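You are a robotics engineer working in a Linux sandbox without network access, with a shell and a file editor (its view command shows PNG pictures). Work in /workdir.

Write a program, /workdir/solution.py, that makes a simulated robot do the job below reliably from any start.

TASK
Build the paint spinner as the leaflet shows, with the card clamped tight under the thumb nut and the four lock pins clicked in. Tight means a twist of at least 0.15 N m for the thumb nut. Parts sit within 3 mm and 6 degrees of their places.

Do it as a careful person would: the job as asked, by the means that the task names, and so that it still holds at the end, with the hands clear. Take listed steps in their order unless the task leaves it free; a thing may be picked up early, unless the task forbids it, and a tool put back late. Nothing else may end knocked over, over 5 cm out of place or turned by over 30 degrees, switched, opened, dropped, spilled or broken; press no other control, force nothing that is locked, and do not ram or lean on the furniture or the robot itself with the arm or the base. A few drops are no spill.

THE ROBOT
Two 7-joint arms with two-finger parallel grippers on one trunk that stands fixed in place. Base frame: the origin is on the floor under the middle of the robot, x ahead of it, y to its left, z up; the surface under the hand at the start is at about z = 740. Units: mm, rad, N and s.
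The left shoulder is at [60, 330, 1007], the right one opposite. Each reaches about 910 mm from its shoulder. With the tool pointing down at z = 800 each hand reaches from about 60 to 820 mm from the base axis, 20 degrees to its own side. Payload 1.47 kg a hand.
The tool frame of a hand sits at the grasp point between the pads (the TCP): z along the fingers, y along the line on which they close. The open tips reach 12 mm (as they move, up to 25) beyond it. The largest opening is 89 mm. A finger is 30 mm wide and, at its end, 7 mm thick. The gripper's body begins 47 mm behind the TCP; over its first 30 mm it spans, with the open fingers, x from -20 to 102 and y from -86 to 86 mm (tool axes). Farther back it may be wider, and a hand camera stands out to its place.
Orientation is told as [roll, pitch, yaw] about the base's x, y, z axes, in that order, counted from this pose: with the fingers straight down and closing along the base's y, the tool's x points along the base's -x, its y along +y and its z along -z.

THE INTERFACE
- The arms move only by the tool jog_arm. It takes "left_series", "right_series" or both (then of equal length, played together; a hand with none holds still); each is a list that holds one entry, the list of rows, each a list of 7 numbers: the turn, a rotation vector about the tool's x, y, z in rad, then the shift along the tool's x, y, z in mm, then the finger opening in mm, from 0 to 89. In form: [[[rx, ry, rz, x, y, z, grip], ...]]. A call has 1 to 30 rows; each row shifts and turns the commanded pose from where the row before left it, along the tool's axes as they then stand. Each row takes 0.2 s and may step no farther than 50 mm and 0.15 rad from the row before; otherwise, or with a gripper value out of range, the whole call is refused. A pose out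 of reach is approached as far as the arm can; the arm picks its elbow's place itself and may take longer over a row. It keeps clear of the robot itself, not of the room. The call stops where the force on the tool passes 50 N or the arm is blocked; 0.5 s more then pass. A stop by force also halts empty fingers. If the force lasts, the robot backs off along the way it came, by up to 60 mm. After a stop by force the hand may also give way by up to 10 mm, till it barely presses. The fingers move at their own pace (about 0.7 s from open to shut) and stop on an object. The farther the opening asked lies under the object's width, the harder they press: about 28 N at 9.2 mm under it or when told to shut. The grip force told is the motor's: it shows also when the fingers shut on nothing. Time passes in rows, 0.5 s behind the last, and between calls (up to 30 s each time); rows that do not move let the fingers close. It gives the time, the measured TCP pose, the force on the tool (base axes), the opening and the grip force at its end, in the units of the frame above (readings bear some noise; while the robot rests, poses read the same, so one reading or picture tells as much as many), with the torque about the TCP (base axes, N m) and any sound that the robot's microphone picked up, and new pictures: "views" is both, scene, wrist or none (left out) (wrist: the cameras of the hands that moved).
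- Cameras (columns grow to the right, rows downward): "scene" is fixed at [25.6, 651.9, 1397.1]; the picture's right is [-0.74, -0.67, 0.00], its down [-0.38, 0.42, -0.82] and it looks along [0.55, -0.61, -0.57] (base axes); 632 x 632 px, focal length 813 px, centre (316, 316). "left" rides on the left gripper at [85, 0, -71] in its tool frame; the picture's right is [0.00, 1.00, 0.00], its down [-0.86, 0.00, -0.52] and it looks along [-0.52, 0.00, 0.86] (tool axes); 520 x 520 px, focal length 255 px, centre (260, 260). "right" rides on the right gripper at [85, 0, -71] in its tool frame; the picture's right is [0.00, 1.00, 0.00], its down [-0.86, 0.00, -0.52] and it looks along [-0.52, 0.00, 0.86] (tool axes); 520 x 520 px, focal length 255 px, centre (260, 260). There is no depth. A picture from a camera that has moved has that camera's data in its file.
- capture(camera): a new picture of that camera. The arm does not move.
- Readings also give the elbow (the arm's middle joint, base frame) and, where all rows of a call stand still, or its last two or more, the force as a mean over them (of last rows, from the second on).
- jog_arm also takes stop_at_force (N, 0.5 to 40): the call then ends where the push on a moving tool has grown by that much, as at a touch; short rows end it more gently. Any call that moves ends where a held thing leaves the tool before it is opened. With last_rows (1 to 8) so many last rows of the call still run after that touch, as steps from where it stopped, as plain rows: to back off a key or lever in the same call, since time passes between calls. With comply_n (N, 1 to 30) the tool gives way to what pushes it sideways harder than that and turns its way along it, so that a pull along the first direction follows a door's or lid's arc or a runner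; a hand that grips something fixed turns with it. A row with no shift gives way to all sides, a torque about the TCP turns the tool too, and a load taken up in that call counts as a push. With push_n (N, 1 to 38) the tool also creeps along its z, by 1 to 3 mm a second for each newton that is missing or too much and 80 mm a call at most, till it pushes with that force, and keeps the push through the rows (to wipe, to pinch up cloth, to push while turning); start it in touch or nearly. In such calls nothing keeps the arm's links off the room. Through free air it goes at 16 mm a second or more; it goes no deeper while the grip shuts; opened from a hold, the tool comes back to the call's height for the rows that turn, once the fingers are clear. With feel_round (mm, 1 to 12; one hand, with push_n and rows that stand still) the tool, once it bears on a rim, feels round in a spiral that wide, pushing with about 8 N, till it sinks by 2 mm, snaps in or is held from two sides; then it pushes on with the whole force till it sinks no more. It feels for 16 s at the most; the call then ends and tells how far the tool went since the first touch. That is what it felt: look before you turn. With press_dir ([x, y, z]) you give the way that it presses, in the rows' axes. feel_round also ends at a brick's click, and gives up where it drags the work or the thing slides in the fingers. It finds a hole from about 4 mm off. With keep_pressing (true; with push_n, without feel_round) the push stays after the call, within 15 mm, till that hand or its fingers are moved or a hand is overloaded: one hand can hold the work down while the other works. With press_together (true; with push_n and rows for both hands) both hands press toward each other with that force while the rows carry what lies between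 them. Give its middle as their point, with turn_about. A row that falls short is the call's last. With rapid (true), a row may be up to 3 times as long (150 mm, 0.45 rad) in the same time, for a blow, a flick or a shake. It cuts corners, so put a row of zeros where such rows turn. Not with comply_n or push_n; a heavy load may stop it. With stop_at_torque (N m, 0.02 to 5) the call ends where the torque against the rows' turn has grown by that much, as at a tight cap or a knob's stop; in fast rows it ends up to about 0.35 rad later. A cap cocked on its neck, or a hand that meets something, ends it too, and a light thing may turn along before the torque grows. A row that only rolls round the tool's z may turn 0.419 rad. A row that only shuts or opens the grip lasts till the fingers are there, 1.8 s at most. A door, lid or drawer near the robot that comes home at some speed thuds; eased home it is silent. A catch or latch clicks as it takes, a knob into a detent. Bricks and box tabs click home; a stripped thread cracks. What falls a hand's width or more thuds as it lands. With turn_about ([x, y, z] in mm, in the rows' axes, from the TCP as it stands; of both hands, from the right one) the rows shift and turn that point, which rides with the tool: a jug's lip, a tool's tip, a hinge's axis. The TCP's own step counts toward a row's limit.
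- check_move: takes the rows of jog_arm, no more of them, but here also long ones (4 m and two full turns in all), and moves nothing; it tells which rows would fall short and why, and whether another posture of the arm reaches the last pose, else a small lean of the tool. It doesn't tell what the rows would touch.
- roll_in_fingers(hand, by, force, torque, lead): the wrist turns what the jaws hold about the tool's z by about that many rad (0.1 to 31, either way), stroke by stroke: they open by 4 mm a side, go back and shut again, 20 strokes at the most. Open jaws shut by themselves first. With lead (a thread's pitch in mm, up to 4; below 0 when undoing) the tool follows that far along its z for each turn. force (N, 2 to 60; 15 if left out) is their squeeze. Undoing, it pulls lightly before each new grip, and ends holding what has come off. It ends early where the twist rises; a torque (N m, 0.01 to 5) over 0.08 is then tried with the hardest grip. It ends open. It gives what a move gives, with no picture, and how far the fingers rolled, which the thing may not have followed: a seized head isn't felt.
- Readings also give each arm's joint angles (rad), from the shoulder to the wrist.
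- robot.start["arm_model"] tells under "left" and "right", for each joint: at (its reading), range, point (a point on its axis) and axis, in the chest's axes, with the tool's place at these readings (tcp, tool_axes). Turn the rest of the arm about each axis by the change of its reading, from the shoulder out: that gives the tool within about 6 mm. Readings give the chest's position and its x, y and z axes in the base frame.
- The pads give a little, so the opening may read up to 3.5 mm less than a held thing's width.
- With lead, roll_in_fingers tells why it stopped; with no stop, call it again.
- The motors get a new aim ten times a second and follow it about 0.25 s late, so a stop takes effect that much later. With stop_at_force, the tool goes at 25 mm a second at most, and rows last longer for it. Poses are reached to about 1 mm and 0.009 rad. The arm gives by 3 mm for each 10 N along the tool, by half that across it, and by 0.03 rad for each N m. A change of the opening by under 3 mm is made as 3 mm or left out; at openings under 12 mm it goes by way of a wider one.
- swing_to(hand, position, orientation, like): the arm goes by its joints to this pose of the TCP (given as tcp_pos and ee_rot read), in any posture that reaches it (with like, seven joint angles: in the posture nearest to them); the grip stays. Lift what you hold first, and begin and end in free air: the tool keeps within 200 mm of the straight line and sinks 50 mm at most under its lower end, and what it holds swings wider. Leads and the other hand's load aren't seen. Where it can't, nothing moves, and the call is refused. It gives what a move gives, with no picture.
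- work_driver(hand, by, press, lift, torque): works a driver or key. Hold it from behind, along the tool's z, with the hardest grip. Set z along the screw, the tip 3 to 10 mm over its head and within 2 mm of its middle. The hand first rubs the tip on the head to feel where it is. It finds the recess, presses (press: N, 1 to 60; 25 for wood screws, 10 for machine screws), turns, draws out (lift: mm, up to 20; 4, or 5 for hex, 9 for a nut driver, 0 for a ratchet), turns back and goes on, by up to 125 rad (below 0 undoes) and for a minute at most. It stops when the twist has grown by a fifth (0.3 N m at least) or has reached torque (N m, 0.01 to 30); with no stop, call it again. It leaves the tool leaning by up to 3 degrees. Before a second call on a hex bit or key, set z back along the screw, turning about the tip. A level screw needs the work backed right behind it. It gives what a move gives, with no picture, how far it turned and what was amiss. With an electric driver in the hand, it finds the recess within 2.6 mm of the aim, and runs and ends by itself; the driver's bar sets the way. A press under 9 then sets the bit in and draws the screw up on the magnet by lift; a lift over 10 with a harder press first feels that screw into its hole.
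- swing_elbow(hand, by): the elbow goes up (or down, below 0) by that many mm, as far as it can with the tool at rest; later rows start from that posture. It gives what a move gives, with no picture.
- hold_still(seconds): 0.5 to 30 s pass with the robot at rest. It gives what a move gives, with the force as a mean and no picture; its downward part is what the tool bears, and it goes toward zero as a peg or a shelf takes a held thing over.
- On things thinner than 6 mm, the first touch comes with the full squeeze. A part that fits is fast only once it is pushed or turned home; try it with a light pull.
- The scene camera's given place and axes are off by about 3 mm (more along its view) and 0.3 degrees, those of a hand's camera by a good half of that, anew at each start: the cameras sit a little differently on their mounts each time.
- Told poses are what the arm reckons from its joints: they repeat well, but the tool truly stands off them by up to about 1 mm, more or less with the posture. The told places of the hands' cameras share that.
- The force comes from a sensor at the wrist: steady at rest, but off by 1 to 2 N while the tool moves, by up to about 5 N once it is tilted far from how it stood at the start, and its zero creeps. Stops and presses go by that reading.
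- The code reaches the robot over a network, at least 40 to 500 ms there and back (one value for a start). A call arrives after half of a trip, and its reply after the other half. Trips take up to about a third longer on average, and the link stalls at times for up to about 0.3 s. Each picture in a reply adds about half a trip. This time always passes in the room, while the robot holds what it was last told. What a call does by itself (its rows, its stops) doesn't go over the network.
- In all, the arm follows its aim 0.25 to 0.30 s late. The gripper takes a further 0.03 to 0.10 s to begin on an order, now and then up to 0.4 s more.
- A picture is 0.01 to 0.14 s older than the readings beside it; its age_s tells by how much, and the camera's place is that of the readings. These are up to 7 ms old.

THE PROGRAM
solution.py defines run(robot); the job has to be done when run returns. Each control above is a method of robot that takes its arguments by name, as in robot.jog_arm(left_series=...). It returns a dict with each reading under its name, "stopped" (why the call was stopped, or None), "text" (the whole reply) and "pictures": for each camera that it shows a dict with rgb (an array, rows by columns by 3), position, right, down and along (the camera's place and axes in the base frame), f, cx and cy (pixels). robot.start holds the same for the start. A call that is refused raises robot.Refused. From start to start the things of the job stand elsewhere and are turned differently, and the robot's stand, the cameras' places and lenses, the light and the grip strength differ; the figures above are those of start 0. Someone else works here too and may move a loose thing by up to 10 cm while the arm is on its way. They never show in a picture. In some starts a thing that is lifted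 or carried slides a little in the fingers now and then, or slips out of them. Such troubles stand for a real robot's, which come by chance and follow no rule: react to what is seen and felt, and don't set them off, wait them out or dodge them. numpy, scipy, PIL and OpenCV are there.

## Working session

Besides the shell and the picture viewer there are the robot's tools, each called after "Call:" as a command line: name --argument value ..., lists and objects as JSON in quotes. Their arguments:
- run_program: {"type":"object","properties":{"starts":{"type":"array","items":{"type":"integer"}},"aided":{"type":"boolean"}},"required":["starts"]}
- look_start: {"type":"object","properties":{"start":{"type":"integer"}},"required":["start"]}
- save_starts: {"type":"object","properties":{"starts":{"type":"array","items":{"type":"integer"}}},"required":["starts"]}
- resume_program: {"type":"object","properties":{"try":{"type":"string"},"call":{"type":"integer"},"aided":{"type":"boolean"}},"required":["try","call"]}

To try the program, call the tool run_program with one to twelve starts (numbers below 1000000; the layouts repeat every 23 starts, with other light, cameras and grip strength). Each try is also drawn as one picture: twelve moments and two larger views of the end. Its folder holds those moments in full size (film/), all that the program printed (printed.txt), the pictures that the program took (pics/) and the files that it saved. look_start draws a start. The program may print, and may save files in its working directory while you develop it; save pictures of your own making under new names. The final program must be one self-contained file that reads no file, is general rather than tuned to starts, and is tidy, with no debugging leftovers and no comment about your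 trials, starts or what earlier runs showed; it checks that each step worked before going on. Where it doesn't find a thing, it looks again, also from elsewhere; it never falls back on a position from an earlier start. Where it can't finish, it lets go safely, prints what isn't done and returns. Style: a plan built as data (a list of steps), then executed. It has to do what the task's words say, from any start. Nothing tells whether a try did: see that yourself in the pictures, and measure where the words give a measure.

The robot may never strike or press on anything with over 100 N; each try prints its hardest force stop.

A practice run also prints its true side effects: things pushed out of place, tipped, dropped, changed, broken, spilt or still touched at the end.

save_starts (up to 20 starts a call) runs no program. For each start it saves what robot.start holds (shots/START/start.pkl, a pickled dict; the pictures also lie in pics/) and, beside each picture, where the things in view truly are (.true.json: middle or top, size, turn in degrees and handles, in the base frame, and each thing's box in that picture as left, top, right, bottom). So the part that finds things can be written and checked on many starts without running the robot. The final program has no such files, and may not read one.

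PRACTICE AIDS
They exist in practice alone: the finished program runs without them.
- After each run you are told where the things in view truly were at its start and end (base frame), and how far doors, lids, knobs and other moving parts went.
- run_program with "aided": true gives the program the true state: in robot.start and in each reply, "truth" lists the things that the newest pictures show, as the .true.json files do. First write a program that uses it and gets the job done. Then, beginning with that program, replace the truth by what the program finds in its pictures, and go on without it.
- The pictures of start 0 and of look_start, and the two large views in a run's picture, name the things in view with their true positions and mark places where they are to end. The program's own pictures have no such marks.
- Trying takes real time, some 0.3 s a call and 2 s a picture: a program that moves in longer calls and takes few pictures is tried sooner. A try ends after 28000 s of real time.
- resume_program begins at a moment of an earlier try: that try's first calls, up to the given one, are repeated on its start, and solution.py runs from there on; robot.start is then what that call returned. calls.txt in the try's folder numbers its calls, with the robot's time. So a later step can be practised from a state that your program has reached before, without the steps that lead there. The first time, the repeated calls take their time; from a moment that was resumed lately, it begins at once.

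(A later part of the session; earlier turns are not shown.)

```bash
cd /workdir; ls; ls dev; wc -l dev/p*.py; awk 'length>110 {print FILENAME": "FNR": "$0}' dev/p*.py
```

```text
dev
dev_old
pics
runs
shots
solution.py
start0
tmp
_e.py
ba.py
ds.py
e1.py
e10.py
e11.py
e12.py
e13.py
e14.py
e2.py
e3.py
e4.py
e5.py
e6.py
e7.py
e8.py
e9.py
ed.py
harness.py
lib0.py
mk.py
mk.sh
model0.py
mont.py
off.py
ov.py
p1_motion.py
p2_hand.py
p3_shapes.py
p4_vision.py
p5_bench.py
p6_handling.py
p7_build.py
showlog.py
t_ba1.py
t_ba2.py
t_bear.py
t_bear2.py
t_boss.py
t_cal.py
t_cam.py
t_cam2.py
t_col.py
t_dist.py
t_edge.py
t_edge2.py
t_el2.py
t_elbow.py
t_fing.py
t_fing2.py
t_kin.py
t_mis.py
t_mis2.py
t_mis3.py
t_mis4.py
t_nut.py
t_pin.py
t_pin2.py
t_pin3.py
t_ref.py
t_ring.py
t_room.py
t_site.py
t_site2.py
t_slide.py
t_slip.py
t_snap.py
t_stand.py
t_stand2.py
t_sur.py
t_v.py
tt.sh
vt.py
x1.py
x2.py
x3.py
x4.py
x5.py
x6.py
x7.py
x_edge.py
x_probe.py
x_rig.py
  181 dev/p1_motion.py
  268 dev/p2_hand.py
  179 dev/p3_shapes.py
  294 dev/p4_vision.py
  201 dev/p5_bench.py
  423 dev/p6_handling.py
  562 dev/p7_build.py
 2108 total
dev/p2_hand.py: 268:         return hand.aim - 0.7 * drift - more * give, turn(0.7 * rotvec_of(self.rot @ hand.rot.T)) @ hand.aim_rot
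dev/p7_build.py: 354:         rot = tool_axes(np.sign(giver.load.rot[0, 0]) * giver.outward * QUARTER, rad(45), -giver.outward * QUARTER)
```

```bash
cd /workdir; cat dev/p1_motion.py; cat dev/ed.py; cat dev/mk.py
```

```text
import contextlib
import copy
import functools
import itertools
import math
from collections import namedtuple

import cv2
import numpy as np
from scipy.spatial.transform import Rotation

rad = math.radians
UP = np.array([0.0, 0.0, 1.0])
FINGERS_DOWN = np.diag([-1.0, 1.0, -1.0])
QUARTER = math.pi / 2
SIDES = ("left", "right")
WIDE_OPEN = 89.0
TABLE = 740.0


class Trouble(Exception):
    """A step did not work."""


class Refusal(Trouble):
    """The robot did not take a call."""


@contextlib.contextmanager
def reported(prefix=""):
    """Prints a trouble and goes on after it."""
    try:
        yield
    except Trouble as trouble:
        print(f"{prefix}{trouble}")


# ---------------------------------------------------------------- geometry

def vec(*values):
    return np.array(values, float)


def length(v):
    return float(np.linalg.norm(v))


def unit(v):
    return np.asarray(v, float) / max(length(v), 1e-9)


def heading(angle):
    return vec(math.cos(angle), math.sin(angle), 0.0)


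def level_part(v):
    return vec(v[0], v[1], 0.0)


def azimuth_of(v):
    return math.atan2(v[1], v[0])


def wrap(angle, period=2 * math.pi):
    return (angle + period / 2) % period - period / 2


def turn(rotvec):
    return cv2.Rodrigues(np.asarray(rotvec, float))[0]


def rotvec_of(matrix):
    return Rotation.from_matrix(matrix).as_rotvec()


def angle_between(rot, other):
    return length(rotvec_of(rot.T @ other))


def spin(angle):
    return turn(UP * angle)


def turn_between(a, b):
    """The smallest turn that takes direction a to direction b."""
    axis = np.cross(unit(a), unit(b))
    return turn(unit(axis) * math.atan2(length(axis), float(unit(a) @ unit(b))))


def poses_between(start, stop, pace, long_way=False):
    """Even steps from one pose to another, the turn split into a lean and a roll."""
    (p0, rot0), (p1, rot1) = start, stop
    lean = rotvec_of(turn_between(rot0[:, 2], rot1[:, 2]))
    roll = rotvec_of((turn(lean) @ rot0).T @ rot1)[2]
    roll -= long_way * math.copysign(2 * math.pi, roll)
    count = max(1, math.ceil(max(length(p1 - p0) / pace, math.hypot(length(lean), roll) / 0.13)))
    return [(p0 + (p1 - p0) * t, turn(lean * t) @ rot0 @ spin(roll * t))
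            for t in np.arange(1, count + 1) / count]


def tool_axes(camera_side, lean=0.0, lean_to=None):
    """Fingers down with the camera toward camera_side, then leant to point toward lean_to."""
    toward = heading(camera_side if lean_to is None else lean_to)
    return turn(np.cross(toward, UP) * lean) @ spin(camera_side + math.pi) @ FINGERS_DOWN


def flat_axes(toward, dip, camera_sign):
    """Fingers pointing toward a heading, dipped, one above the other; the camera to one side."""
    return tool_axes(toward + camera_sign * QUARTER, QUARTER - dip, toward)


def tip_reach(opening):
    """How far the fingertips stand beyond the TCP."""
    return math.sqrt(55.0 ** 2 - (opening / 2 - 9.5) ** 2) - 30.0


class Chain:
    """The kinematics of one arm."""

    def __init__(self, model, chest, chest_axes):
        axes = np.array(chest_axes, float)
        self.zero = np.array(model["at"], float)
        self.low, self.high = np.array(model["range"], float).T
        self.points = np.array(model["point"], float) @ axes + chest
        self.axes = np.array([unit(a) for a in model["axis"]]) @ axes
        self.tcp = np.array(model["tcp"], float) @ axes + chest
        u, _, vt = np.linalg.svd((np.array(model["tool_axes"], float) @ axes).T)
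        self.tool = u @ vt
        self.shoulder = self.points[0]
        self.span = length(self.points[3] - self.shoulder) + length(self.points[4] - self.points[3])
        self.wrist = (self.points[4] - self.tcp) @ self.tool

    def stretch(self, p, rot):
        """How nearly straight the arm is at a pose: 1 is the end of its reach."""
        x, y, z = (self.shoulder - p) @ rot
        return math.hypot(math.hypot(x, y) - length(self.wrist[:2]), z - self.wrist[2]) / self.span

    def is_folded(self, p, rot):
        """Whether a pose brings the wrist too near the shoulder."""
        return length(level_part(p + self.wrist[2] * rot[:, 2] - self.shoulder)) < 260

    def forward(self, q):
        rot, shift = np.eye(3), np.zeros(3)
        points, axes = np.empty((7, 3)), np.empty((7, 3))
        for i in range(7):
            points[i], axes[i] = rot @ self.points[i] + shift, rot @ self.axes[i]
            rot = turn(axes[i] * (q[i] - self.zero[i])) @ rot
            shift = points[i] - rot @ self.points[i]
        return rot @ self.tcp + shift, rot @ self.tool, points, axes

    def solve(self, q, p, rot, rounds=12, tidy=0.0):
        """Joint angles near q for a pose, and by how many mm they miss it."""
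        q = np.array(q, float)
        for _ in range(rounds):
            at, axes_now, points, axes = self.forward(q)
            error = np.r_[(p - at) / 300, cv2.Rodrigues(rot @ axes_now.T)[0].ravel()]
            if length(error) < 1e-3 and not tidy:
                break
            jac = np.vstack([np.cross(axes, at - points).T / 300, axes.T])
            inverse = jac.T @ np.linalg.inv(jac @ jac.T + 1e-3 * np.eye(6))
            step = inverse @ error
            if tidy:
                wish = np.zeros(7)
                wish[2] = -tidy * q[2]
                step += wish - inverse @ (jac @ wish)
            q = q + step * min(1.0, 0.5 / max(np.abs(step).max(), 1e-9))
            q[:6] = np.clip(q[:6], self.low[:6], self.high[:6])
        return q, 300 * length(error)

    def posture(self, p, rot):
        """The elbow-up joint angles for a pose, and by how many mm they miss it."""
        side = np.sign(self.axes[0][2])
        wrist = p - 200 * rot[:, 2] - self.shoulder
        q = vec(side * azimuth_of(wrist), 0.5, 0.0, 1.6, 0.0, 1.0, 0.0)
        at, start = self.forward(q)[:2]
        lean = turn_between(start[:, 2], rot[:, 2])
        roll = rotvec_of((lean @ start).T @ rot)[2]
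        q[6] += roll * np.sign(self.axes[6] @ self.tool[:, 2])
        q, miss = self.solve(q, p, rot, rounds=25, tidy=0.3)
        q[6] = wrap(q[6])
        return q, miss
def sub(f,a,b):
    f='/workdir/dev/'+f; s=open(f).read(); assert s.count(a)==1,(f,a,s.count(a)); open(f,'w').write(s.replace(a,b))
def between(f,a,b,new):
    f='/workdir/dev/'+f; s=open(f).read(); assert s.count(a)==1,(f,a,s.count(a)); i=s.index(a); j=s.index(b,i) if b else len(s); open(f,'w').write(s[:i]+new+s[j:])
P1,P2,P3,P4,P5,P6,P7='p1_motion.py p2_hand.py p3_shapes.py p4_vision.py p5_bench.py p6_handling.py p7_build.py'.split()
#!/usr/bin/env python3
"""mk.py [--final] [--last N] [--resume RUN STEP] [--exp file]"""
import sys,pickle,base64,zlib,glob,ast
a=sys.argv[1:]; D='/workdir/dev/'
src=''.join(open(f).read() for f in sorted(glob.glob(D+'p[0-9]_*.py')))
if '--final' not in a:
    first,last,state=0,99,''
    if '--last' in a: last=int(a[a.index('--last')+1])
    if '--resume' in a:
        i=a.index('--resume'); first=int(a[i+2]); S=pickle.load(open(f'/workdir/runs/{a[i+1]}/log.pkl','rb'))['states'][first]
        state=base64.b64encode(zlib.compress(pickle.dumps(S))).decode(); print('resume',a[i+1],'call',S['call'])
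    src+=f'\nFIRST,LAST,STATE={first},{last},{state!r}\n'+open(D+'harness.py').read()
    if '--exp' in a: src+=open(D+a[a.index('--exp')+1]).read()
ast.parse(src); open('/workdir/solution.py','w').write(src); print(len(src.split('\n')),'lines')
```

```bash
cd /workdir; cat dev/p2_hand.py
```

```text
# ---------------------------------------------------------------- the robot

WRIST_BEND = 0.4


class Rig:
    """The robot with its newest readings."""

    def __init__(self, robot):
        self.robot, self.reading = robot, dict(robot.start)
        self.hands = [Hand(self, side) for side in SIDES]
        self.snaps = 0

    def call(self, name, **arguments):
        try:
            reply = getattr(self.robot, name)(**arguments)
        except self.robot.Refused as refusal:
            raise Refusal(f"{name} was refused: {refusal}") from refusal
        self.reading.update(reply)
        self.snaps += "snap" in reply["text"]
        if reply.get("stopped"):
            for hand in self.hands:
                hand.take_over()
        return reply

    def move_together(self, stops):
        """Takes both hands a short way to their stops at once; gives the reply."""
        series = {}
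        for hand, (p, rot) in stops.items():
            count = 4
            poses = [(hand.aim + (p - hand.aim) * min(1, row / count), rot) for row in range(1, count + 3)]
            series[hand.side + "_series"] = [hand.rows_for(poses)]
        for hand, stop in stops.items():
            hand.aim, hand.aim_rot = stop
        return self.call("jog_arm", **series)


class Hand:
    """One arm with its gripper and camera; load is what it holds, in the tool frame."""

    def __init__(self, rig, side):
        self.rig, self.side = rig, side
        self.outward = 1.0 if side == "left" else -1.0
        start = rig.reading
        self.chain = Chain(start["arm_model"][side], np.array(start["chest position"]),
                           start["chest axes"])
        self.mount = (np.array(start["pictures"][side]["position"]) - self.p) @ self.rot
        self.grip, self.load, self.load_width = WIDE_OPEN, None, 0.0
        self.take_over()

    def read(self, name):
        return np.array(self.rig.reading[f"{self.side}_{name}"], float)

    @property
    def other(self):
        return self.rig.hands[1 - SIDES.index(self.side)]

    @property
    def p(self):
        return self.read("tcp_pos")

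    @property
    def rot(self):
        return Rotation.from_euler("xyz", self.read("ee_rot")).as_matrix() @ FINGERS_DOWN

    @property
    def joints(self):
        return self.read("joint angles")

    @property
    def opening(self):
        return float(self.read("grip_width"))

    @property
    def twisted(self):
        """Whether the arm has drifted far from its elbow-up posture."""
        return abs(self.joints[2]) > 1.1 or abs(self.joints[4]) > 1.5

    def is_at(self, p, rot, within=4.0):
        return length(self.p - p) < within and angle_between(self.rot, rot) < within / 100

    def take_over(self):
        """Goes on from the measured pose instead of the commanded one."""
        self.aim, self.aim_rot = self.p, self.rot

    def hold(self, thing):
        self.load = thing.at((thing.p - self.p) @ self.rot, self.rot.T @ thing.rot)

    def held(self):
        return self.load.at(self.p + self.rot @ self.load.p, self.rot @ self.load.rot)

    def pose_for(self, goal):
        """The pose that puts the load where the goal is."""
        rot = goal.rot @ self.load.rot.T
        return goal.p - rot @ self.load.p, rot

    def route(self, stops, pace=35.0):
        """Poses for rows through the stops, rolling the way round that the last joint allows."""
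        poses, start, q = [], (self.aim, self.aim_rot), self.joints
        for stop in stops:
            best = None
            for long_way in (False, True):
                leg = poses_between(start, stop, pace, long_way)
                end, over = q, 0.0
                for pose in leg[::-3][::-1]:
                    end = self.chain.solve(end, *pose, rounds=5)[0]
                    over = max(over, abs(end[6]) - self.chain.high[6])
                if best is None or over < best[0]:
                    best = over, leg, end
                if over < 0.02 or angle_between(start[1], stop[1]) < 0.2:
                    break
            poses += best[1]
            start, q = stop, best[2]
        return poses

    def strays(self, q):
        """Whether the arm hangs low or sticks out to the side at these joint angles."""
        elbow, wrist = self.chain.forward(q)[2][3:5]
        return (self.outward * elbow[1] > max(430, self.outward * wrist[1] - 20)
                or elbow[2] < TABLE + 340 or wrist[2] < TABLE + 110)

    def easy_rows(self, poses):
        """How many of the poses the arm will run through with its elbow up and its wrist bent."""
        q = self.joints
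        for count, pose in enumerate(poses):
            q = self.chain.solve(q, *pose, rounds=5)[0]
            if self.strays(q) or abs(q[5]) < WRIST_BEND:
                return count
        return len(poses)

    def follow(self, poses):
        """Runs through poses in free air, raising the elbow wherever it strays."""
        while poses:
            count = max(2, self.easy_rows(poses))
            stopped = self.play(poses[:count])
            if stopped:
                raise Trouble(f"the {self.side} hand was stopped: {stopped}")
            poses = poses[count:]
            if self.strays(self.joints):
                self.rig.call("swing_elbow", hand=self.side, by=300)

    def rows_for(self, poses):
        rows, p0, rot0 = [], self.aim, self.aim_rot
        for p1, rot1 in poses:
            rows.append([float(v) for v in (*rotvec_of(rot0.T @ rot1), *((p1 - p0) @ rot0), self.grip)])
            p0, rot0 = p1, rot1
        return rows

    def jog(self, rows, **options):
        return self.rig.call("jog_arm", **{self.side + "_series": [rows]}, **options)

    def play(self, poses, **options):
        """Runs through the poses; tells why it stopped, if it did."""
        while poses:
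            poses = poses_between((self.aim, self.aim_rot), poses[0], 45.0) + poses[1:]
            part, poses = poses[:30], poses[30:]
            stopped = self.jog(self.rows_for(part), **options)["stopped"]
            if stopped:
                return stopped
            self.aim, self.aim_rot = part[-1]
            if not self.is_at(*part[-1], within=9) or {"push_n", "comply_n"} & {*options}:
                self.take_over()
        return None

    def move(self, p, rot=None, pace=35.0, **options):
        stop = (np.array(p, float), self.aim_rot if rot is None else rot)
        return self.play(self.route([stop], pace), **options)

    def shift(self, step, pace=20.0, **options):
        return self.move(self.aim + step, pace=pace, **options)

    def roll(self, angle, sink=0.0, **options):
        """Turns about the tool's axis and moves along it."""
        count = max(1, math.ceil(abs(angle) / 0.3))
        return self.play([(self.aim + self.aim_rot[:, 2] * sink * t, self.aim_rot @ spin(angle * t))
                          for t in np.arange(1, count + 1) / count], **options)

    def settle(self, p, rot, within=0.6):
        """Brings the measured pose onto the wanted one, making up for the arm's lasting error."""
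        for _ in range(4):
            miss, twist = p - self.p, rotvec_of(rot @ self.rot.T)
            if length(miss[:2]) < within and abs(miss[2]) < 2 * within and length(twist) < 0.007:
                return
            share = 1.0 if length(miss) > 2 else 0.6
            if self.move(self.aim + share * miss, turn(twist) @ self.aim_rot, pace=12.0):
                break
        if not self.is_at(p, rot):
            raise Trouble(f"the {self.side} hand can't reach its pose")

    def press(self, force):
        """Pushes straight down and keeps pushing."""
        self.play([(self.aim, self.aim_rot)] * 10, push_n=force, keep_pressing=True,
                  press_dir=(-UP @ self.aim_rot).tolist())

    def swing(self, p, rot):
        """Goes to a pose by the joints, into the elbow-up posture."""
        angles = Rotation.from_matrix(rot @ FINGERS_DOWN).as_euler("xyz")
        self.rig.call("swing_to", hand=self.side, position=p.tolist(), orientation=angles.tolist(),
                      like=self.chain.posture(p, rot)[0].tolist())
        self.take_over()

        self.grip = float(opening)
        self.jog([[0.0] * 6 + [self.grip]])
        return self.opening

    def rest(self, seconds=0.5):
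        """Waits; gives the mean force on the tool."""
        self.rig.call("hold_still", seconds=seconds)
        return self.read("force")

    def picture(self):
        self.rest()
        picture = self.rig.call("capture", camera=self.side)["pictures"][self.side]
        return picture, np.array([picture[name] for name in ("right", "down", "along")], float)

    def look(self):
        picture, axes = self.picture()
        view = View(picture, self.p + self.rot @ self.mount, axes)
        view.hidden[435:] = True
        return view.behind([gripper_at(self.p, self.rot, self.opening, own=True)], grow=3)

    def align_camera(self, poses):
        """Finds where the camera truly sits from where it sees the open fingertips."""
        views = []
        for pose in poses:
            self.move(*pose)
            picture, axes = self.picture()
            views.append(View(picture, self.mount, axes @ self.rot))
            views[-1].hidden[372:] = True
        tips = Thing("fingertips", np.zeros(3), shape=Shape("dark", fingertips(self.opening)))
        tips = fit(views, tips, (2, 2, 2, 0, 0, 0), (12, 6, 3, 2))
        if tips.quality < 0.3:
            raise Trouble(f"the {self.side} camera doesn't show its fingertips")
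        self.mount = self.mount - tips.p


class Push:
    """A hand that is to bear straight down on the spot right under it.

    Under load the arm gives way upward and away from its shoulder; the aims make up for both.
    """

    def __init__(self, hand):
        self.hand, self.zero = hand, hand.rest()
        self.spot, self.rot = hand.p, hand.rot

    @property
    def force(self):
        return self.hand.read("force") - self.zero

    def slide_to(self, spot):
        """Goes over to another spot, barely touching, as far as that is easy."""
        self.spot = spot
        for _ in range(4):
            if length((self.hand.p - spot)[:2]) < 0.6 or length(self.force[:2]) > 5:
                return
            self.hand.shift(level_part(spot - self.hand.p) + 0.4 * max(0.0, self.force[2] - 1.5) * UP)

    def aim_for(self, wanted):
        """The next aim on the way to a push of that many newtons."""
        hand, force = self.hand, self.force
        more = np.clip(wanted - force[2], -8, 4)
        drift = level_part(hand.p - self.spot - 0.3 * force)
        give = 0.55 * UP + 0.2 * unit(level_part(hand.p - hand.chain.shoulder)) * (force[2] > 1.5)
        return hand.aim - 0.7 * drift - more * give, turn(0.7 * rotvec_of(self.rot @ hand.rot.T)) @ hand.aim_rot
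```

```bash
cd /workdir; sed -n 1,300p dev/p7_build.py
```

```text
# ---------------------------------------------------------------- building the spinner

SITE_RADIUS = 105.0
THREAD_LEAD, NUT_DOWN = 1.75, 62.2
STROKE = 5.4
LOOSE, TIGHT_ENOUGH, TIGHT = 0.07, 0.175, 0.2
OFF_WALL = 8.0
HARDEST_PUSH = 44.0
HAND_OVER = vec(490, 0, 915)
LUGS = {"far left": rad(45), "far right": rad(-45), "near left": rad(135), "near right": rad(-135)}
PIN_PROBES = [np.zeros(3), *(1.8 * heading(rad(angle)) for angle in (90, 0, -90, 180))]
OPPOSITE = dict(zip(LUGS, reversed(LUGS)))


def card_grasps(hands, card):
    """Flat grasps with one finger under the card's edge where it stands out from its rest."""
    part, dip, stances = PARTS["card"], rad(34), []
    for hand, toward, sign in itertools.product(hands, COMPASS, (1, -1)):
        rot, way = flat_axes(toward, dip, sign), heading(toward)
        edge = card.p - 51.5 * way - UP
        p = (edge + rot[:, 2] * (15.5 - tip_reach(part.opening)) +
             (math.sin(dip) * way + math.cos(dip) * UP) * part.opening / 2)
        stances.append(Stance(hand, p, rot, part.opening, 15 * hand.outward * way[1], -22 * way))
    return stances


def brake_stances(hands, card):
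    """Flat poses in which a shut fingertip bears on the card near its edge."""
    dip, stances = rad(16), []
    for hand, toward, sign in itertools.product(hands, COMPASS, (1, -1)):
        rot, way = flat_axes(toward, dip, sign), heading(toward)
        p = (card.p + 1.2 * UP - 44.5 * way - rot[:, 2] * tip_reach(0) +
             (math.sin(dip) * way + math.cos(dip) * UP) * 6.5)
        if hand.outward * way[1] < -0.5:
            stances.append(Stance(hand, p, rot, 0, 15 * hand.outward * way[1], 12 * UP - 30 * way))
    return stances


class Builder(Worker):
    """The steps of the job."""

    def __init__(self, robot):
        super().__init__(robot)
        self.site = None

    def seat_of(self, kind, turned=0.0):
        """A part where it belongs on the spinner."""
        tub = self.bench.part("tub") or self.bench.part("base")
        middle = tub if kind == "collar" else self.bench.part("base")
        return Thing(kind, vec(*middle.p[:2], TABLE + PARTS[kind].seat), spin(tub.yaw + turned))

    def watch_spinner(self, hand):
        """Looks at the spinner, and at the load if there is one."""
        other = hand.other
        view = hand.look().behind([gripper_at(other.p, other.rot, other.opening)], grow=4)
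        if hand.load:
            self.check_load(hand, view)
        if not self.bench.follow_spinner(view):
            raise Trouble("the spinner is not to be seen")
        return view

    def confirm(self, view, goal):
        """Checks that a view shows a part at its goal, and counts it to the spinner."""
        seen = fit([view], goal, (3, 3, 2, 0.03, 0.03, 0.05), (8, 5, 3, 2, 2))
        if seen.quality < 0.35:
            raise Trouble(f"the {goal.kind} is not to be seen on the spinner")
        if (length(seen.p - goal.p) > max(2.8, 0.35 * PARTS[goal.kind].entry)
                or angle_between(seen.rot, goal.rot) > rad(4)):
            self.bench.things.append(seen)
            raise Trouble(f"the {goal.kind} does not sit right")
        level = fit([view], goal.at(vec(*seen.p[:2], goal.p[2])), reaches=(3, 2, 2))
        self.bench.built.append(level)

    # ---- getting ready

    def survey(self):
        for hand in self.hands:
            hand.move(*outlook(hand, *OUTLOOKS[0]))
        views = []
        for hand in self.hands:
            hand.align_camera([outlook(hand, 640, y, 1020, 28) for y in (340, 260)])
            for place in OUTLOOKS[::-1]:
                hand.move(*outlook(hand, *place))
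                views.append(hand.look())
        self.bench.low, self.bench.high = table_extent(views)
        leaflet = find_leaflet(views, self.bench.on_table)
        if leaflet is None:
            raise Trouble("the leaflet is not to be seen")
        self.bench.things = [leaflet]
        self.bench.review(views)
        for kind in ("pin holder", "card", "base"):
            self.find(kind)

    def site_cost(self, p):
        """How awkward it is to build at a place; None if the spinner can't stand there."""
        stretch = max(hand.chain.stretch(p + vec(lug, lug * hand.outward, 100), FINGERS_DOWN)
                      for hand in self.hands for lug in (0, 63))
        edge = p[0] - self.bench.low[0]
        if stretch > FULL_STRETCH or edge < 66:
            return None
        cost = strain(stretch) + 0.1 * abs(p[1]) + 0.6 * max(0.0, 100 - edge)
        for thing in self.bench.things:
            gap = distance_to(thing, p)
            if thing.kind in MOVABLE:
                cost += 20 * (gap < SITE_RADIUS and thing.kind != "base")
            elif thing.kind in ("card", "leaflet"):
                lugs_gap = min(distance_to(thing, p + HOLE_RADIUS * heading(a)) for a in LUGS.values())
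                if gap < 78 or lugs_gap < 20:
                    return None
                cost += max(0.0, 100 - gap)
            elif gap < 64:
                return None
        return cost

    def choose_site(self):
        """Picks a place for the spinner that both hands reach and that needs little clearing."""
        places = [vec(x, y, TABLE) for x in range(440, 700, 5) for y in range(-260, 261, 10)]
        sites = [(cost, p) for p in places if (cost := self.site_cost(p)) is not None]
        if not sites:
            raise Trouble("there is no room to build")
        self.site = min(sites, key=lambda site: site[0])[1]

    def is_in_the_way(self, thing, site, margin):
        """Whether a thing lies on the site, or where the spinner will keep the hands from it."""
        gap, height = distance_to(thing, site), min(90.0, PARTS[thing.kind].seat + 35)
        if not margin < gap < 260:
            return gap <= margin
        spinner = Thing("spinner", site, shape=Shape("dark", [prism(circle(margin - 18), 0, height)]))
        fixed, stances = self.bench.fixed(), grasps(self.hands, thing)
        return (not choose(stances, self.bench.relief([spinner, *fixed]), stretch=EASY_STRETCH)
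                and choose(stances, self.bench.relief(fixed)) is not None)

    def clear_site(self, but):
        base = self.bench.part("base")
        site, margin = (base.p, SITE_RADIUS - 12) if base else (self.site, SITE_RADIUS)
        self.keep_free = [Thing("site", site, shape=Shape("dark", [prism(circle(135), 0, 90)]))]
        for thing in sorted(self.bench.things, key=lambda thing: -thing.shape.whole.top):
            if (thing.kind in MOVABLE and thing.kind != but and thing in self.bench.things
                    and self.is_in_the_way(thing, site, margin)):
                self.set_aside(thing)

    # ---- the parts, bottom up

    def place_base(self):
        self.clear_site(but="base")
        hand = self.take(self.find("base"))
        stances = placings(hand, "base", self.site, step=QUARTER)
        base = self.set_down(hand, choose(stances, self.bench.relief()))
        self.sight(hand, base)
        if base.distance(self.site) > 8:
            raise Trouble("the base is not on its place")
        self.bench.things.remove(base)
        self.bench.built.append(base)

    def seat(self, kind):
        """Puts a part that is held from above on the spinner."""
        if kind == "tub":
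            self.clear_site(but="tub")
        hand = self.take_for(self.find(kind), grasps if kind in RINGS else upright_grasps, self.hands)
        part, goal = PARTS[kind], self.seat_of(kind)
        stance = choose(placings(hand, kind, goal.p, goal.yaw, step=goal.shape.period or rad(15), lift=60),
                        self.bench.relief(self.bench.things))
        if not stance:
            raise Trouble(f"the {hand.side} hand can't bring the {kind} to the spinner")
        turned = stance.goal.yaw - goal.yaw
        aside = 2 * level_part(stance.goal.p - stance.p) if goal.shape.period else np.zeros(3)
        self.travel(hand, stance.p + aside + (part.entry + 45) * UP, stance.rot)
        self.watch_spinner(hand)
        p, rot = hand.pose_for(self.seat_of(kind, turned))
        self.travel(hand, p + (part.entry + 45) * UP, rot)
        hand.move(p + (part.entry + 8) * UP, pace=15.0)
        self.check_load(hand, hand.look())
        self.lower_in(hand, self.seat_of(kind, turned), part.entry, min(3.5, part.entry / 2))
        self.let_go(hand, 45 * UP)
        view = hand.look() if goal.shape.period else self.watch_spinner(hand)
        self.confirm(view, self.seat_of(kind, turned))

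    def take_card(self, hand):
        card = self.find("card")
        self.inspect(hand, card)
        stance = self.make_way(card_grasps([hand], card), but=[card, *self.bench.of("card rest")])
        hand.grip = stance.opening
        self.travel(hand, stance.p + stance.way_in + 12 * UP, stance.rot)
        hand.move(stance.p + stance.way_in, pace=4.0, stop_at_force=4.0)
        hand.settle(stance.p + stance.way_in, stance.rot)
        if card.distance(fit([hand.look()], card, reaches=(12, 6, 3, 2)).p) > 5:
            raise Trouble("the card is not where it was")
        hand.move(stance.p, pace=3.0, stop_at_force=3.0)
        hand.set_grip(0)
        start, rot = hand.aim, hand.aim_rot
        level = unit(np.cross(rot[:, 2], UP))
        hand.play([(start + 28 * t * UP, turn(level * rad(16) * t) @ rot) for t in np.linspace(0.1, 1, 10)])
        hand.move(hand.aim + 40 * UP + 25 * level_part(rot[:, 2]), turn(level * rad(8)) @ hand.aim_rot)
        hand.load, hand.load_width = card_in_fingers(rot), 0.0
        self.bench.things.remove(card)

    def place_card(self):
        """One hand threads the card on the stud while the other's camera guides it."""
        hand = next((hand for hand in self.hands if hand.load), None)
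        if hand is None:
            card = self.find("card")
            hand = self.make_way(card_grasps(self.hands, card), but=[card, *self.bench.of("card rest")]).hand
            self.take_card(hand)
        viewer, goal = hand.other, self.seat_of("card")
        stances = []
        for toward, sign in itertools.product(COMPASS, (1, -1)):
            rot = flat_axes(toward, rad(10), sign)
            if rot[2] @ hand.load.rot[:, 2] > 0 and hand.outward * math.sin(toward) < -0.5:
                stances.append(Stance(hand, goal.p - rot @ hand.load.p, rot, 13,
                                      15 * hand.outward * math.sin(toward), 40 * UP))
        stance = self.make_way(stances, but=self.bench.built)
        way = unit(level_part(stance.rot[:, 2]))
        rot = tool_axes(azimuth_of(-way), rad(25))
        self.park(viewer)
        self.travel(hand, stance.p - 110 * way + 45 * UP, stance.rot)
        viewer.grip = 0.0
        self.travel(viewer, vec(*goal.p[:2], TABLE + 240) + 45 * way - rot @ viewer.mount, rot)
        view = self.watch_spinner(viewer)
        platter = fit([view.behind([hand.held()])], self.bench.part("platter"))
        goal.p[:2] = platter.p[:2]
        hand.move(goal.p - stance.rot @ hand.load.p + 45 * UP)
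        for _ in range(2):
            hand.settle(goal.p - stance.rot @ hand.load.p + 26 * UP, stance.rot)
            view = viewer.look().behind([gripper_at(hand.p, hand.rot, 0)], grow=5)
            seen = fit([view], hand.held(), (6, 6, 3, 0.05, 0.05, 0.05), (16, 8, 4, 2, 2))
            if seen.quality < 0.4:
                hand.load = None
                raise Trouble("the card is not in the fingers")
            hand.hold(seen)
        self.lower_in(hand, goal.at(goal.p + 6 * UP, stance.rot @ hand.load.rot), 13.0, 8.0, force=2.0)
        self.let_go(hand, -30 * way)
        hand.shift(-20 * way + 40 * UP)
        self.confirm(viewer.look(), goal)

    def watch_nut(self, hand):
        """Measures the nut on the stud, and gives it."""
        view, nut = self.watch_spinner(hand), self.bench.part("nut")
        height = fit([view], nut, (0.3, 0.3, 8, 0, 0, 0), (12, 6, 3, 2)).p[2]
        height = next((end for end in (TABLE + NUT_DOWN, TABLE + PARTS["nut"].seat)
                       if abs(end - height) < 3.5), height)
        seen = fit([view], nut.at(vec(*nut.p[:2], height)), reaches=(4, 2, 2))
        if seen.quality < 0.35:
            raise Trouble("the nut is not to be seen on the stud")
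        nut.p = seen.p
        return nut

    def tighten_nut(self):
        """One hand keeps the platter from spinning while the other screws the nut down."""
        brake = self.make_way(brake_stances(self.hands, self.bench.part("card")), but=self.bench.built)
        holder, turner = brake.hand, brake.hand.other
        self.park(turner)
        holder.grip, turner.grip = 0.0, 40.0
        self.travel(holder, brake.p + brake.way_in, brake.rot)
        self.travel(turner, self.bench.part("nut").p + 60 * UP, tool_axes(0.0))
        card = self.bench.part("card")
        brake.p = brake.p - card.p
        nut = self.watch_nut(turner)
        brake.p = brake.p + card.p
        holder.move(brake.p + brake.way_in)
        holder.move(brake.p + 5 * UP, pace=6.0, stop_at_force=4.0)
        twist = 0.0
        for push in (9.0, 11.0, 13.0, 15.0):
            if twist < LOOSE:
                self.run_down(turner, brake, nut)
            if twist < TIGHT:
                twist = max(twist, self.pull_tight(turner, brake, nut, push))
        holder.shift(brake.way_in)
        turner.shift(45 * UP)
        if self.watch_nut(turner).p[2] > TABLE + NUT_DOWN or twist < TIGHT_ENOUGH:
            raise Trouble("the nut is not tight")

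    @staticmethod
    def grip_nut(turner, brake, nut):
        """Takes hold of the nut, then sets the brake lightly on the card."""
        if abs(turner.set_grip(0) - PARTS["nut"].width) > 2.5:
            raise Trouble("the fingers missed the nut")
        brake.hand.shift(-10 * UP, pace=1.0, stop_at_force=2.0)

    def run_down(self, turner, brake, nut):
        """Turns the nut stroke by stroke till it bears on the card."""
        sense = np.sign(turner.chain.axes[6] @ turner.chain.tool[:, 2])
        turner.roll(-sense * turner.joints[6] - STROKE / 2)
        home = turner.aim_rot
        for _ in range(16):
            turner.settle(nut.p + (3 + tip_reach(32)) * UP, home, within=0.5)
            self.grip_nut(turner, brake, nut)
            brake.hand.shift(-2 * UP)
            sink = min(THREAD_LEAD * STROKE / (2 * math.pi), nut.p[2] - TABLE - NUT_DOWN)
            stopped = turner.roll(STROKE, sink, stop_at_torque=0.08)
            turned = rotvec_of(home.T @ turner.rot)[2] % (2 * math.pi) if stopped else STROKE
            nut.p[2] -= sink * turned / STROKE
            brake.hand.move(brake.p + 5 * UP)
            turner.set_grip(40)
            turner.roll(-turned)
            if stopped:
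                return

    def pull_tight(self, turner, brake, nut, push):
```

```bash
cd /workdir; sed -n 300,570p dev/p7_build.py
```

```text
    def pull_tight(self, turner, brake, nut, push):
        """Turns the nut on in small steps against a firm brake; gives the twist that it reached."""
        sense = np.sign(turner.chain.axes[6] @ turner.chain.tool[:, 2])
        across = wrap(azimuth_of(turner.aim_rot[:, 1]) - azimuth_of(brake.rot[:, 2]) - 0.25, math.pi)
        turner.roll(wrap(across + sense * turner.joints[6], math.pi) - sense * turner.joints[6])
        middle = nut.p + (3 + tip_reach(32)) * UP
        turner.settle(middle, turner.aim_rot)
        turner.rest(1.0)
        slack = turner.read("wrist_torque")[2]
        self.grip_nut(turner, brake, nut)
        turner.shift(-3 * UP)
        brake.hand.press(push)
        twists = [0.0]
        while len(twists) < (14 if max(twists) > LOOSE else 7) and min(twists[-2:]) < TIGHT:
            turner.roll(0.08 if twists[-1] < 0.11 else 0.05)
            turner.rest()
            twists.append(turner.read("wrist_torque")[2] - slack)
        brake.hand.shift(18 * UP)
        brake.hand.take_over()
        brake.hand.move(brake.p + 5 * UP)
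        turner.settle(middle, turner.aim_rot)
        turner.set_grip(40)
        return max(map(min, twists, twists[1:]))

    # ---- the lock pins

    def hole(self, lug):
        """A lug's hole, and the tool axes with which fingers fit beside the collar's wall there."""
        collar = self.bench.part("collar")
        azimuth = LUGS[lug] + wrap(collar.yaw, QUARTER)
        spared = np.clip(np.clip(azimuth, -2.05, 2.05) - azimuth, -0.3, 0.3)
        return (vec(*collar.p[:2], TABLE + PARTS["pin"].seat) + HOLE_RADIUS * heading(azimuth),
                tool_axes(azimuth + spared))

    def pin_in(self, lug):
        hole = self.hole(lug)[0]
        return next((thing for thing in self.bench.built
                     if thing.kind == "pin" and thing.distance(hole) < 10), None)

    def fetch_pin(self, hand):
        """Takes a pin by its shank, first bringing one into the hand's reach if need be."""
        self.find("pin")
        for ways, hands in ((shank_grasps, [hand]), (grasps, self.hands)):
            stances = {stance: pin for pin in self.bench.of("pin") for stance in ways(hands, pin)}
            stance = choose(stances, self.bench.relief(self.bench.fixed()))
            if stance:
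                return self.take_for(stances[stance], shank_grasps, [hand])
        pin = self.find("pin")
        self.inspect(self.hands[int(pin.p[1] < 0)], pin)
        raise Trouble("no hand can get at a pin")

    def pass_pin(self, giver):
        """Hands a pin over, so that the other hand holds it by its head, shank ahead."""
        taker = giver.other
        rot = tool_axes(np.sign(giver.load.rot[0, 0]) * giver.outward * QUARTER, rad(45), -giver.outward * QUARTER)
        self.travel(giver, HAND_OVER - rot @ giver.load.p, rot)
        self.check_load(giver, giver.look())
        pin = giver.held()

        def pose(back=0.0, aside=0.0):
            rot = tool_axes(0.0, rad(45), giver.outward * QUARTER)
            rot = turn_between(rot[:, 2], pin.rot[:, 0]) @ rot
            return pin.p + rot @ vec(OFF_WALL - aside, 0, -2.3 - tip_reach(13) - back), rot

        taker.grip = 26.0
        self.travel(taker, *pose(35, 70))
        views = [taker.look()]
        taker.move(*pose(25))
        views.append(taker.look())
        pin = fit(views, pin, (4, 4, 4, 0.03, 0.03, 0.03), (12, 6, 3, 2, 2))
        if pin.quality < 0.35:
            raise Trouble("the pin is not to be seen in the other hand")
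        taker.move(*pose(12), pace=8.0)
        if taker.move(*pose(), pace=3.0, stop_at_force=4.0):
            raise Trouble("the fingers met something at the pin")
        taker.settle(*pose())
        if abs(taker.set_grip(0) - 13) > 2.5:
            taker.set_grip(26)
            taker.move(*pose(35))
            raise Trouble("the fingers missed the pin's head")
        self.let_go(giver)
        self.note_load(taker, pin)
        self.park(giver)

    def touch_lug(self, hand, lug):
        """Sets shut fingertips on a lug, or on the pin in it, ready to push."""
        hole, rot = self.hole(lug)
        offset = OFF_WALL * rot[:, 0] + tip_reach(0) * UP
        hand.grip = 22.0
        if not hand.is_at(hole + offset + 40 * UP, rot, within=15):
            self.travel(hand, hole + offset + 40 * UP, rot)
        view, pin = self.watch_spinner(hand), self.pin_in(lug)
        top = self.hole(lug)[0]
        if pin:
            seen = fit([view], pin, (1, 1, 2, 0.02, 0.02, 0), (8, 5, 3, 2, 2))
            if seen.quality < 0.3:
                self.bench.built.remove(pin)
                raise Trouble(f"the {lug} pin is not in its hole")
            top = vec(*top[:2], pin.p[2] + PIN_HEAD)
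        hand.set_grip(0)
        hand.settle(top + offset + 3 * UP, rot)
        push = Push(hand)
        if not hand.shift(-8 * UP, pace=0.5, stop_at_force=1.5):
            raise Trouble(f"the fingers missed the {lug} lug")
        return push

    def bear_down(self, push, brace, force, lowest):
        """Pushes till a force, a height or a snap, the brace keeping the tub from tipping.

        Gives how far the hand sank under load.
        """
        loaded = []
        for _ in range(28):
            now = push.force[2]
            if now > 2.5:
                loaded.append(push.hand.p[2])
            if now > force:
                break
            reply = self.rig.move_together({push.hand: push.aim_for(now + (4 if 1 < now < 38 else 2.5)),
                                            brace.hand: brace.aim_for(0.5 * now + 2.5)})
            if "snap" in reply["text"] or push.hand.p[2] < lowest:
                return PIN_SHANK
            if reply["stopped"]:
                break
        return loaded[0] - push.hand.p[2] if loaded else 0.0

    def ease_off(self, *pushes):
        self.rig.move_together({push.hand: (push.hand.p, push.rot) for push in pushes})

    def stand_pin(self, hand, lug):
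        """Starts the pin that a hand holds in a lug's hole; gives the brace on the opposite lug."""
        def pose():
            hole, rot = self.hole(lug)
            axes = rot @ hand.load.rot
            return hand.pose_for(Thing("pin", hole, turn_between(axes[:, 0], -UP) @ axes))

        p, rot = pose()
        self.travel(hand, p + 55 * UP, rot)
        brace = self.touch_lug(hand.other, OPPOSITE[lug])
        self.watch_spinner(hand)
        hand.move(pose()[0] + 20 * UP, pace=12.0)
        view = self.watch_spinner(hand)
        p, rot = pose()
        aside = self.bench.mismatch(view, self.hole(lug)[0])
        hand.settle(p + unit(aside) * min(0.6 * length(aside), 0.7) + (PIN_SHANK + 2) * UP, rot, within=0.5)
        push, lowest = Push(hand), p[2] + 2.5
        for spot in [push.spot, *(p + aside + rot @ offset for offset in PIN_PROBES)]:
            push.slide_to(spot)
            sunk = self.bear_down(push, brace, 15.5, lowest)
            if 1.6 < sunk < PIN_SHANK:
                sunk += self.bear_down(push, brace, 19.0, lowest)
            self.ease_off(push, brace)
            self.feel_load(hand)
            if sunk > 2.7 and hand.p[2] < p[2] + PIN_SHANK - 3.0:
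                self.bench.built.append(self.let_go(hand, 30 * UP))
                return brace
        for each in self.hands:
            each.shift(40 * UP)
        raise Trouble("the pin does not go in")

    def lock(self, lug):
        """Puts a pin in a lug and presses it till it clicks."""
        hand, snaps = self.hands[SIDES.index(lug.split()[1])], self.rig.snaps
        if self.pin_in(lug):
            brace = self.touch_lug(hand.other, OPPOSITE[lug])
        else:
            if not hand.load:
                self.pass_pin(self.fetch_pin(hand.other))
            brace = self.stand_pin(hand, lug)
        push = self.touch_lug(hand, lug)
        pin, home = self.pin_in(lug), self.hole(lug)[0][2]
        force = HARDEST_PUSH if self.rig.snaps == snaps else 8.0
        self.bear_down(push, brace, force, home + PIN_HEAD + tip_reach(0) - 1.5)
        self.ease_off(push, brace)
        pin.p[2] = max(home, hand.p[2] - tip_reach(0) - PIN_HEAD)
        for each in self.hands:
            each.shift(40 * UP)
        if pin.p[2] > home + 1.8:
            raise Trouble("the pin has not clicked in")

    # ---- after troubles, and at the end

    def recover(self):
        """Frees the hands after a step went wrong; what can't be put down as it lay stays in them."""
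        self.in_the_works = []
        for hand in self.hands:
            hand.take_over()
            if hand.load and hand.opening < hand.load_width - 3:
                hand.load = None
            if not hand.load and hand.opening > hand.grip + 2:
                hand.set_grip(min(hand.opening + 10, WIDE_OPEN))
        for hand in self.hands:
            if hand.load and hand.load.rot[2, 2] < -0.5:
                self.park(hand.other)
                self.put_aside(hand)
            if hand.twisted and not hand.load and self.site is not None:
                self.park(hand)
        if not self.bench.loads():
            for thing in self.bench.upset():
                self.lay_down(self.take(thing, steep_grasps))

    def give_up(self):
        """Puts down what the hands hold and takes them away, as far as that works."""
        with reported():
            self.recover()
        for hand in self.hands:
            if hand.load:
                with reported():
                    self.lay_down(hand)
        with reported():
            self.withdraw()

    def withdraw(self):
        for hand in self.hands:
            self.park(hand)
        for hand in self.hands:
            self.travel(hand, *outlook(hand, 430, 160, 1020, 0))


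def card_in_fingers(rot):
    """The card in the tool frame after a flat grasp with these tool axes."""
    up = vec(0, np.sign(rot[2, 1]), 0)
    return Thing("card", vec(0, 0, 60) - 0.6 * up, turn_between(UP, up))


# ---------------------------------------------------------------- the plan

Step = namedtuple("Step", "name action arguments")
PLAN = [
    Step("look over the table", Builder.survey, ()),
    Step("choose a place to build", Builder.choose_site, ()),
    Step("stand the base there", Builder.place_base, ()),
    Step("put the drip tub on the boss", Builder.seat, ("tub",)),
    Step("put the bearing on the spindle", Builder.seat, ("bearing",)),
    Step("put the platter on the bearing", Builder.seat, ("platter",)),
    Step("put the card on the stud", Builder.place_card, ()),
    Step("put the thumb nut on the stud", Builder.seat, ("nut",)),
    Step("tighten the thumb nut", Builder.tighten_nut, ()),
    Step("put the splash collar on the tub", Builder.seat, ("collar",)),
    *(Step(f"click a pin into the {lug} lug", Builder.lock, (lug,)) for lug in LUGS),
    Step("take the hands away", Builder.withdraw, ()),
]
ATTEMPTS = 8


def carry_out(builder, step):
    """Does a step, trying again after troubles; tells whether it worked."""
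    for _ in range(ATTEMPTS):
        with reported(f"{step.name}: "):
            builder.recover()
            step.action(builder, *step.arguments)
            return True
    return False


def run(robot):
    builder = Builder(robot)
    for index, step in enumerate(PLAN):
        if not carry_out(builder, step):
            builder.give_up()
            print("Not done:", "; ".join(step.name for step in PLAN[index:]))
            return
    print("The paint spinner is built.")
```

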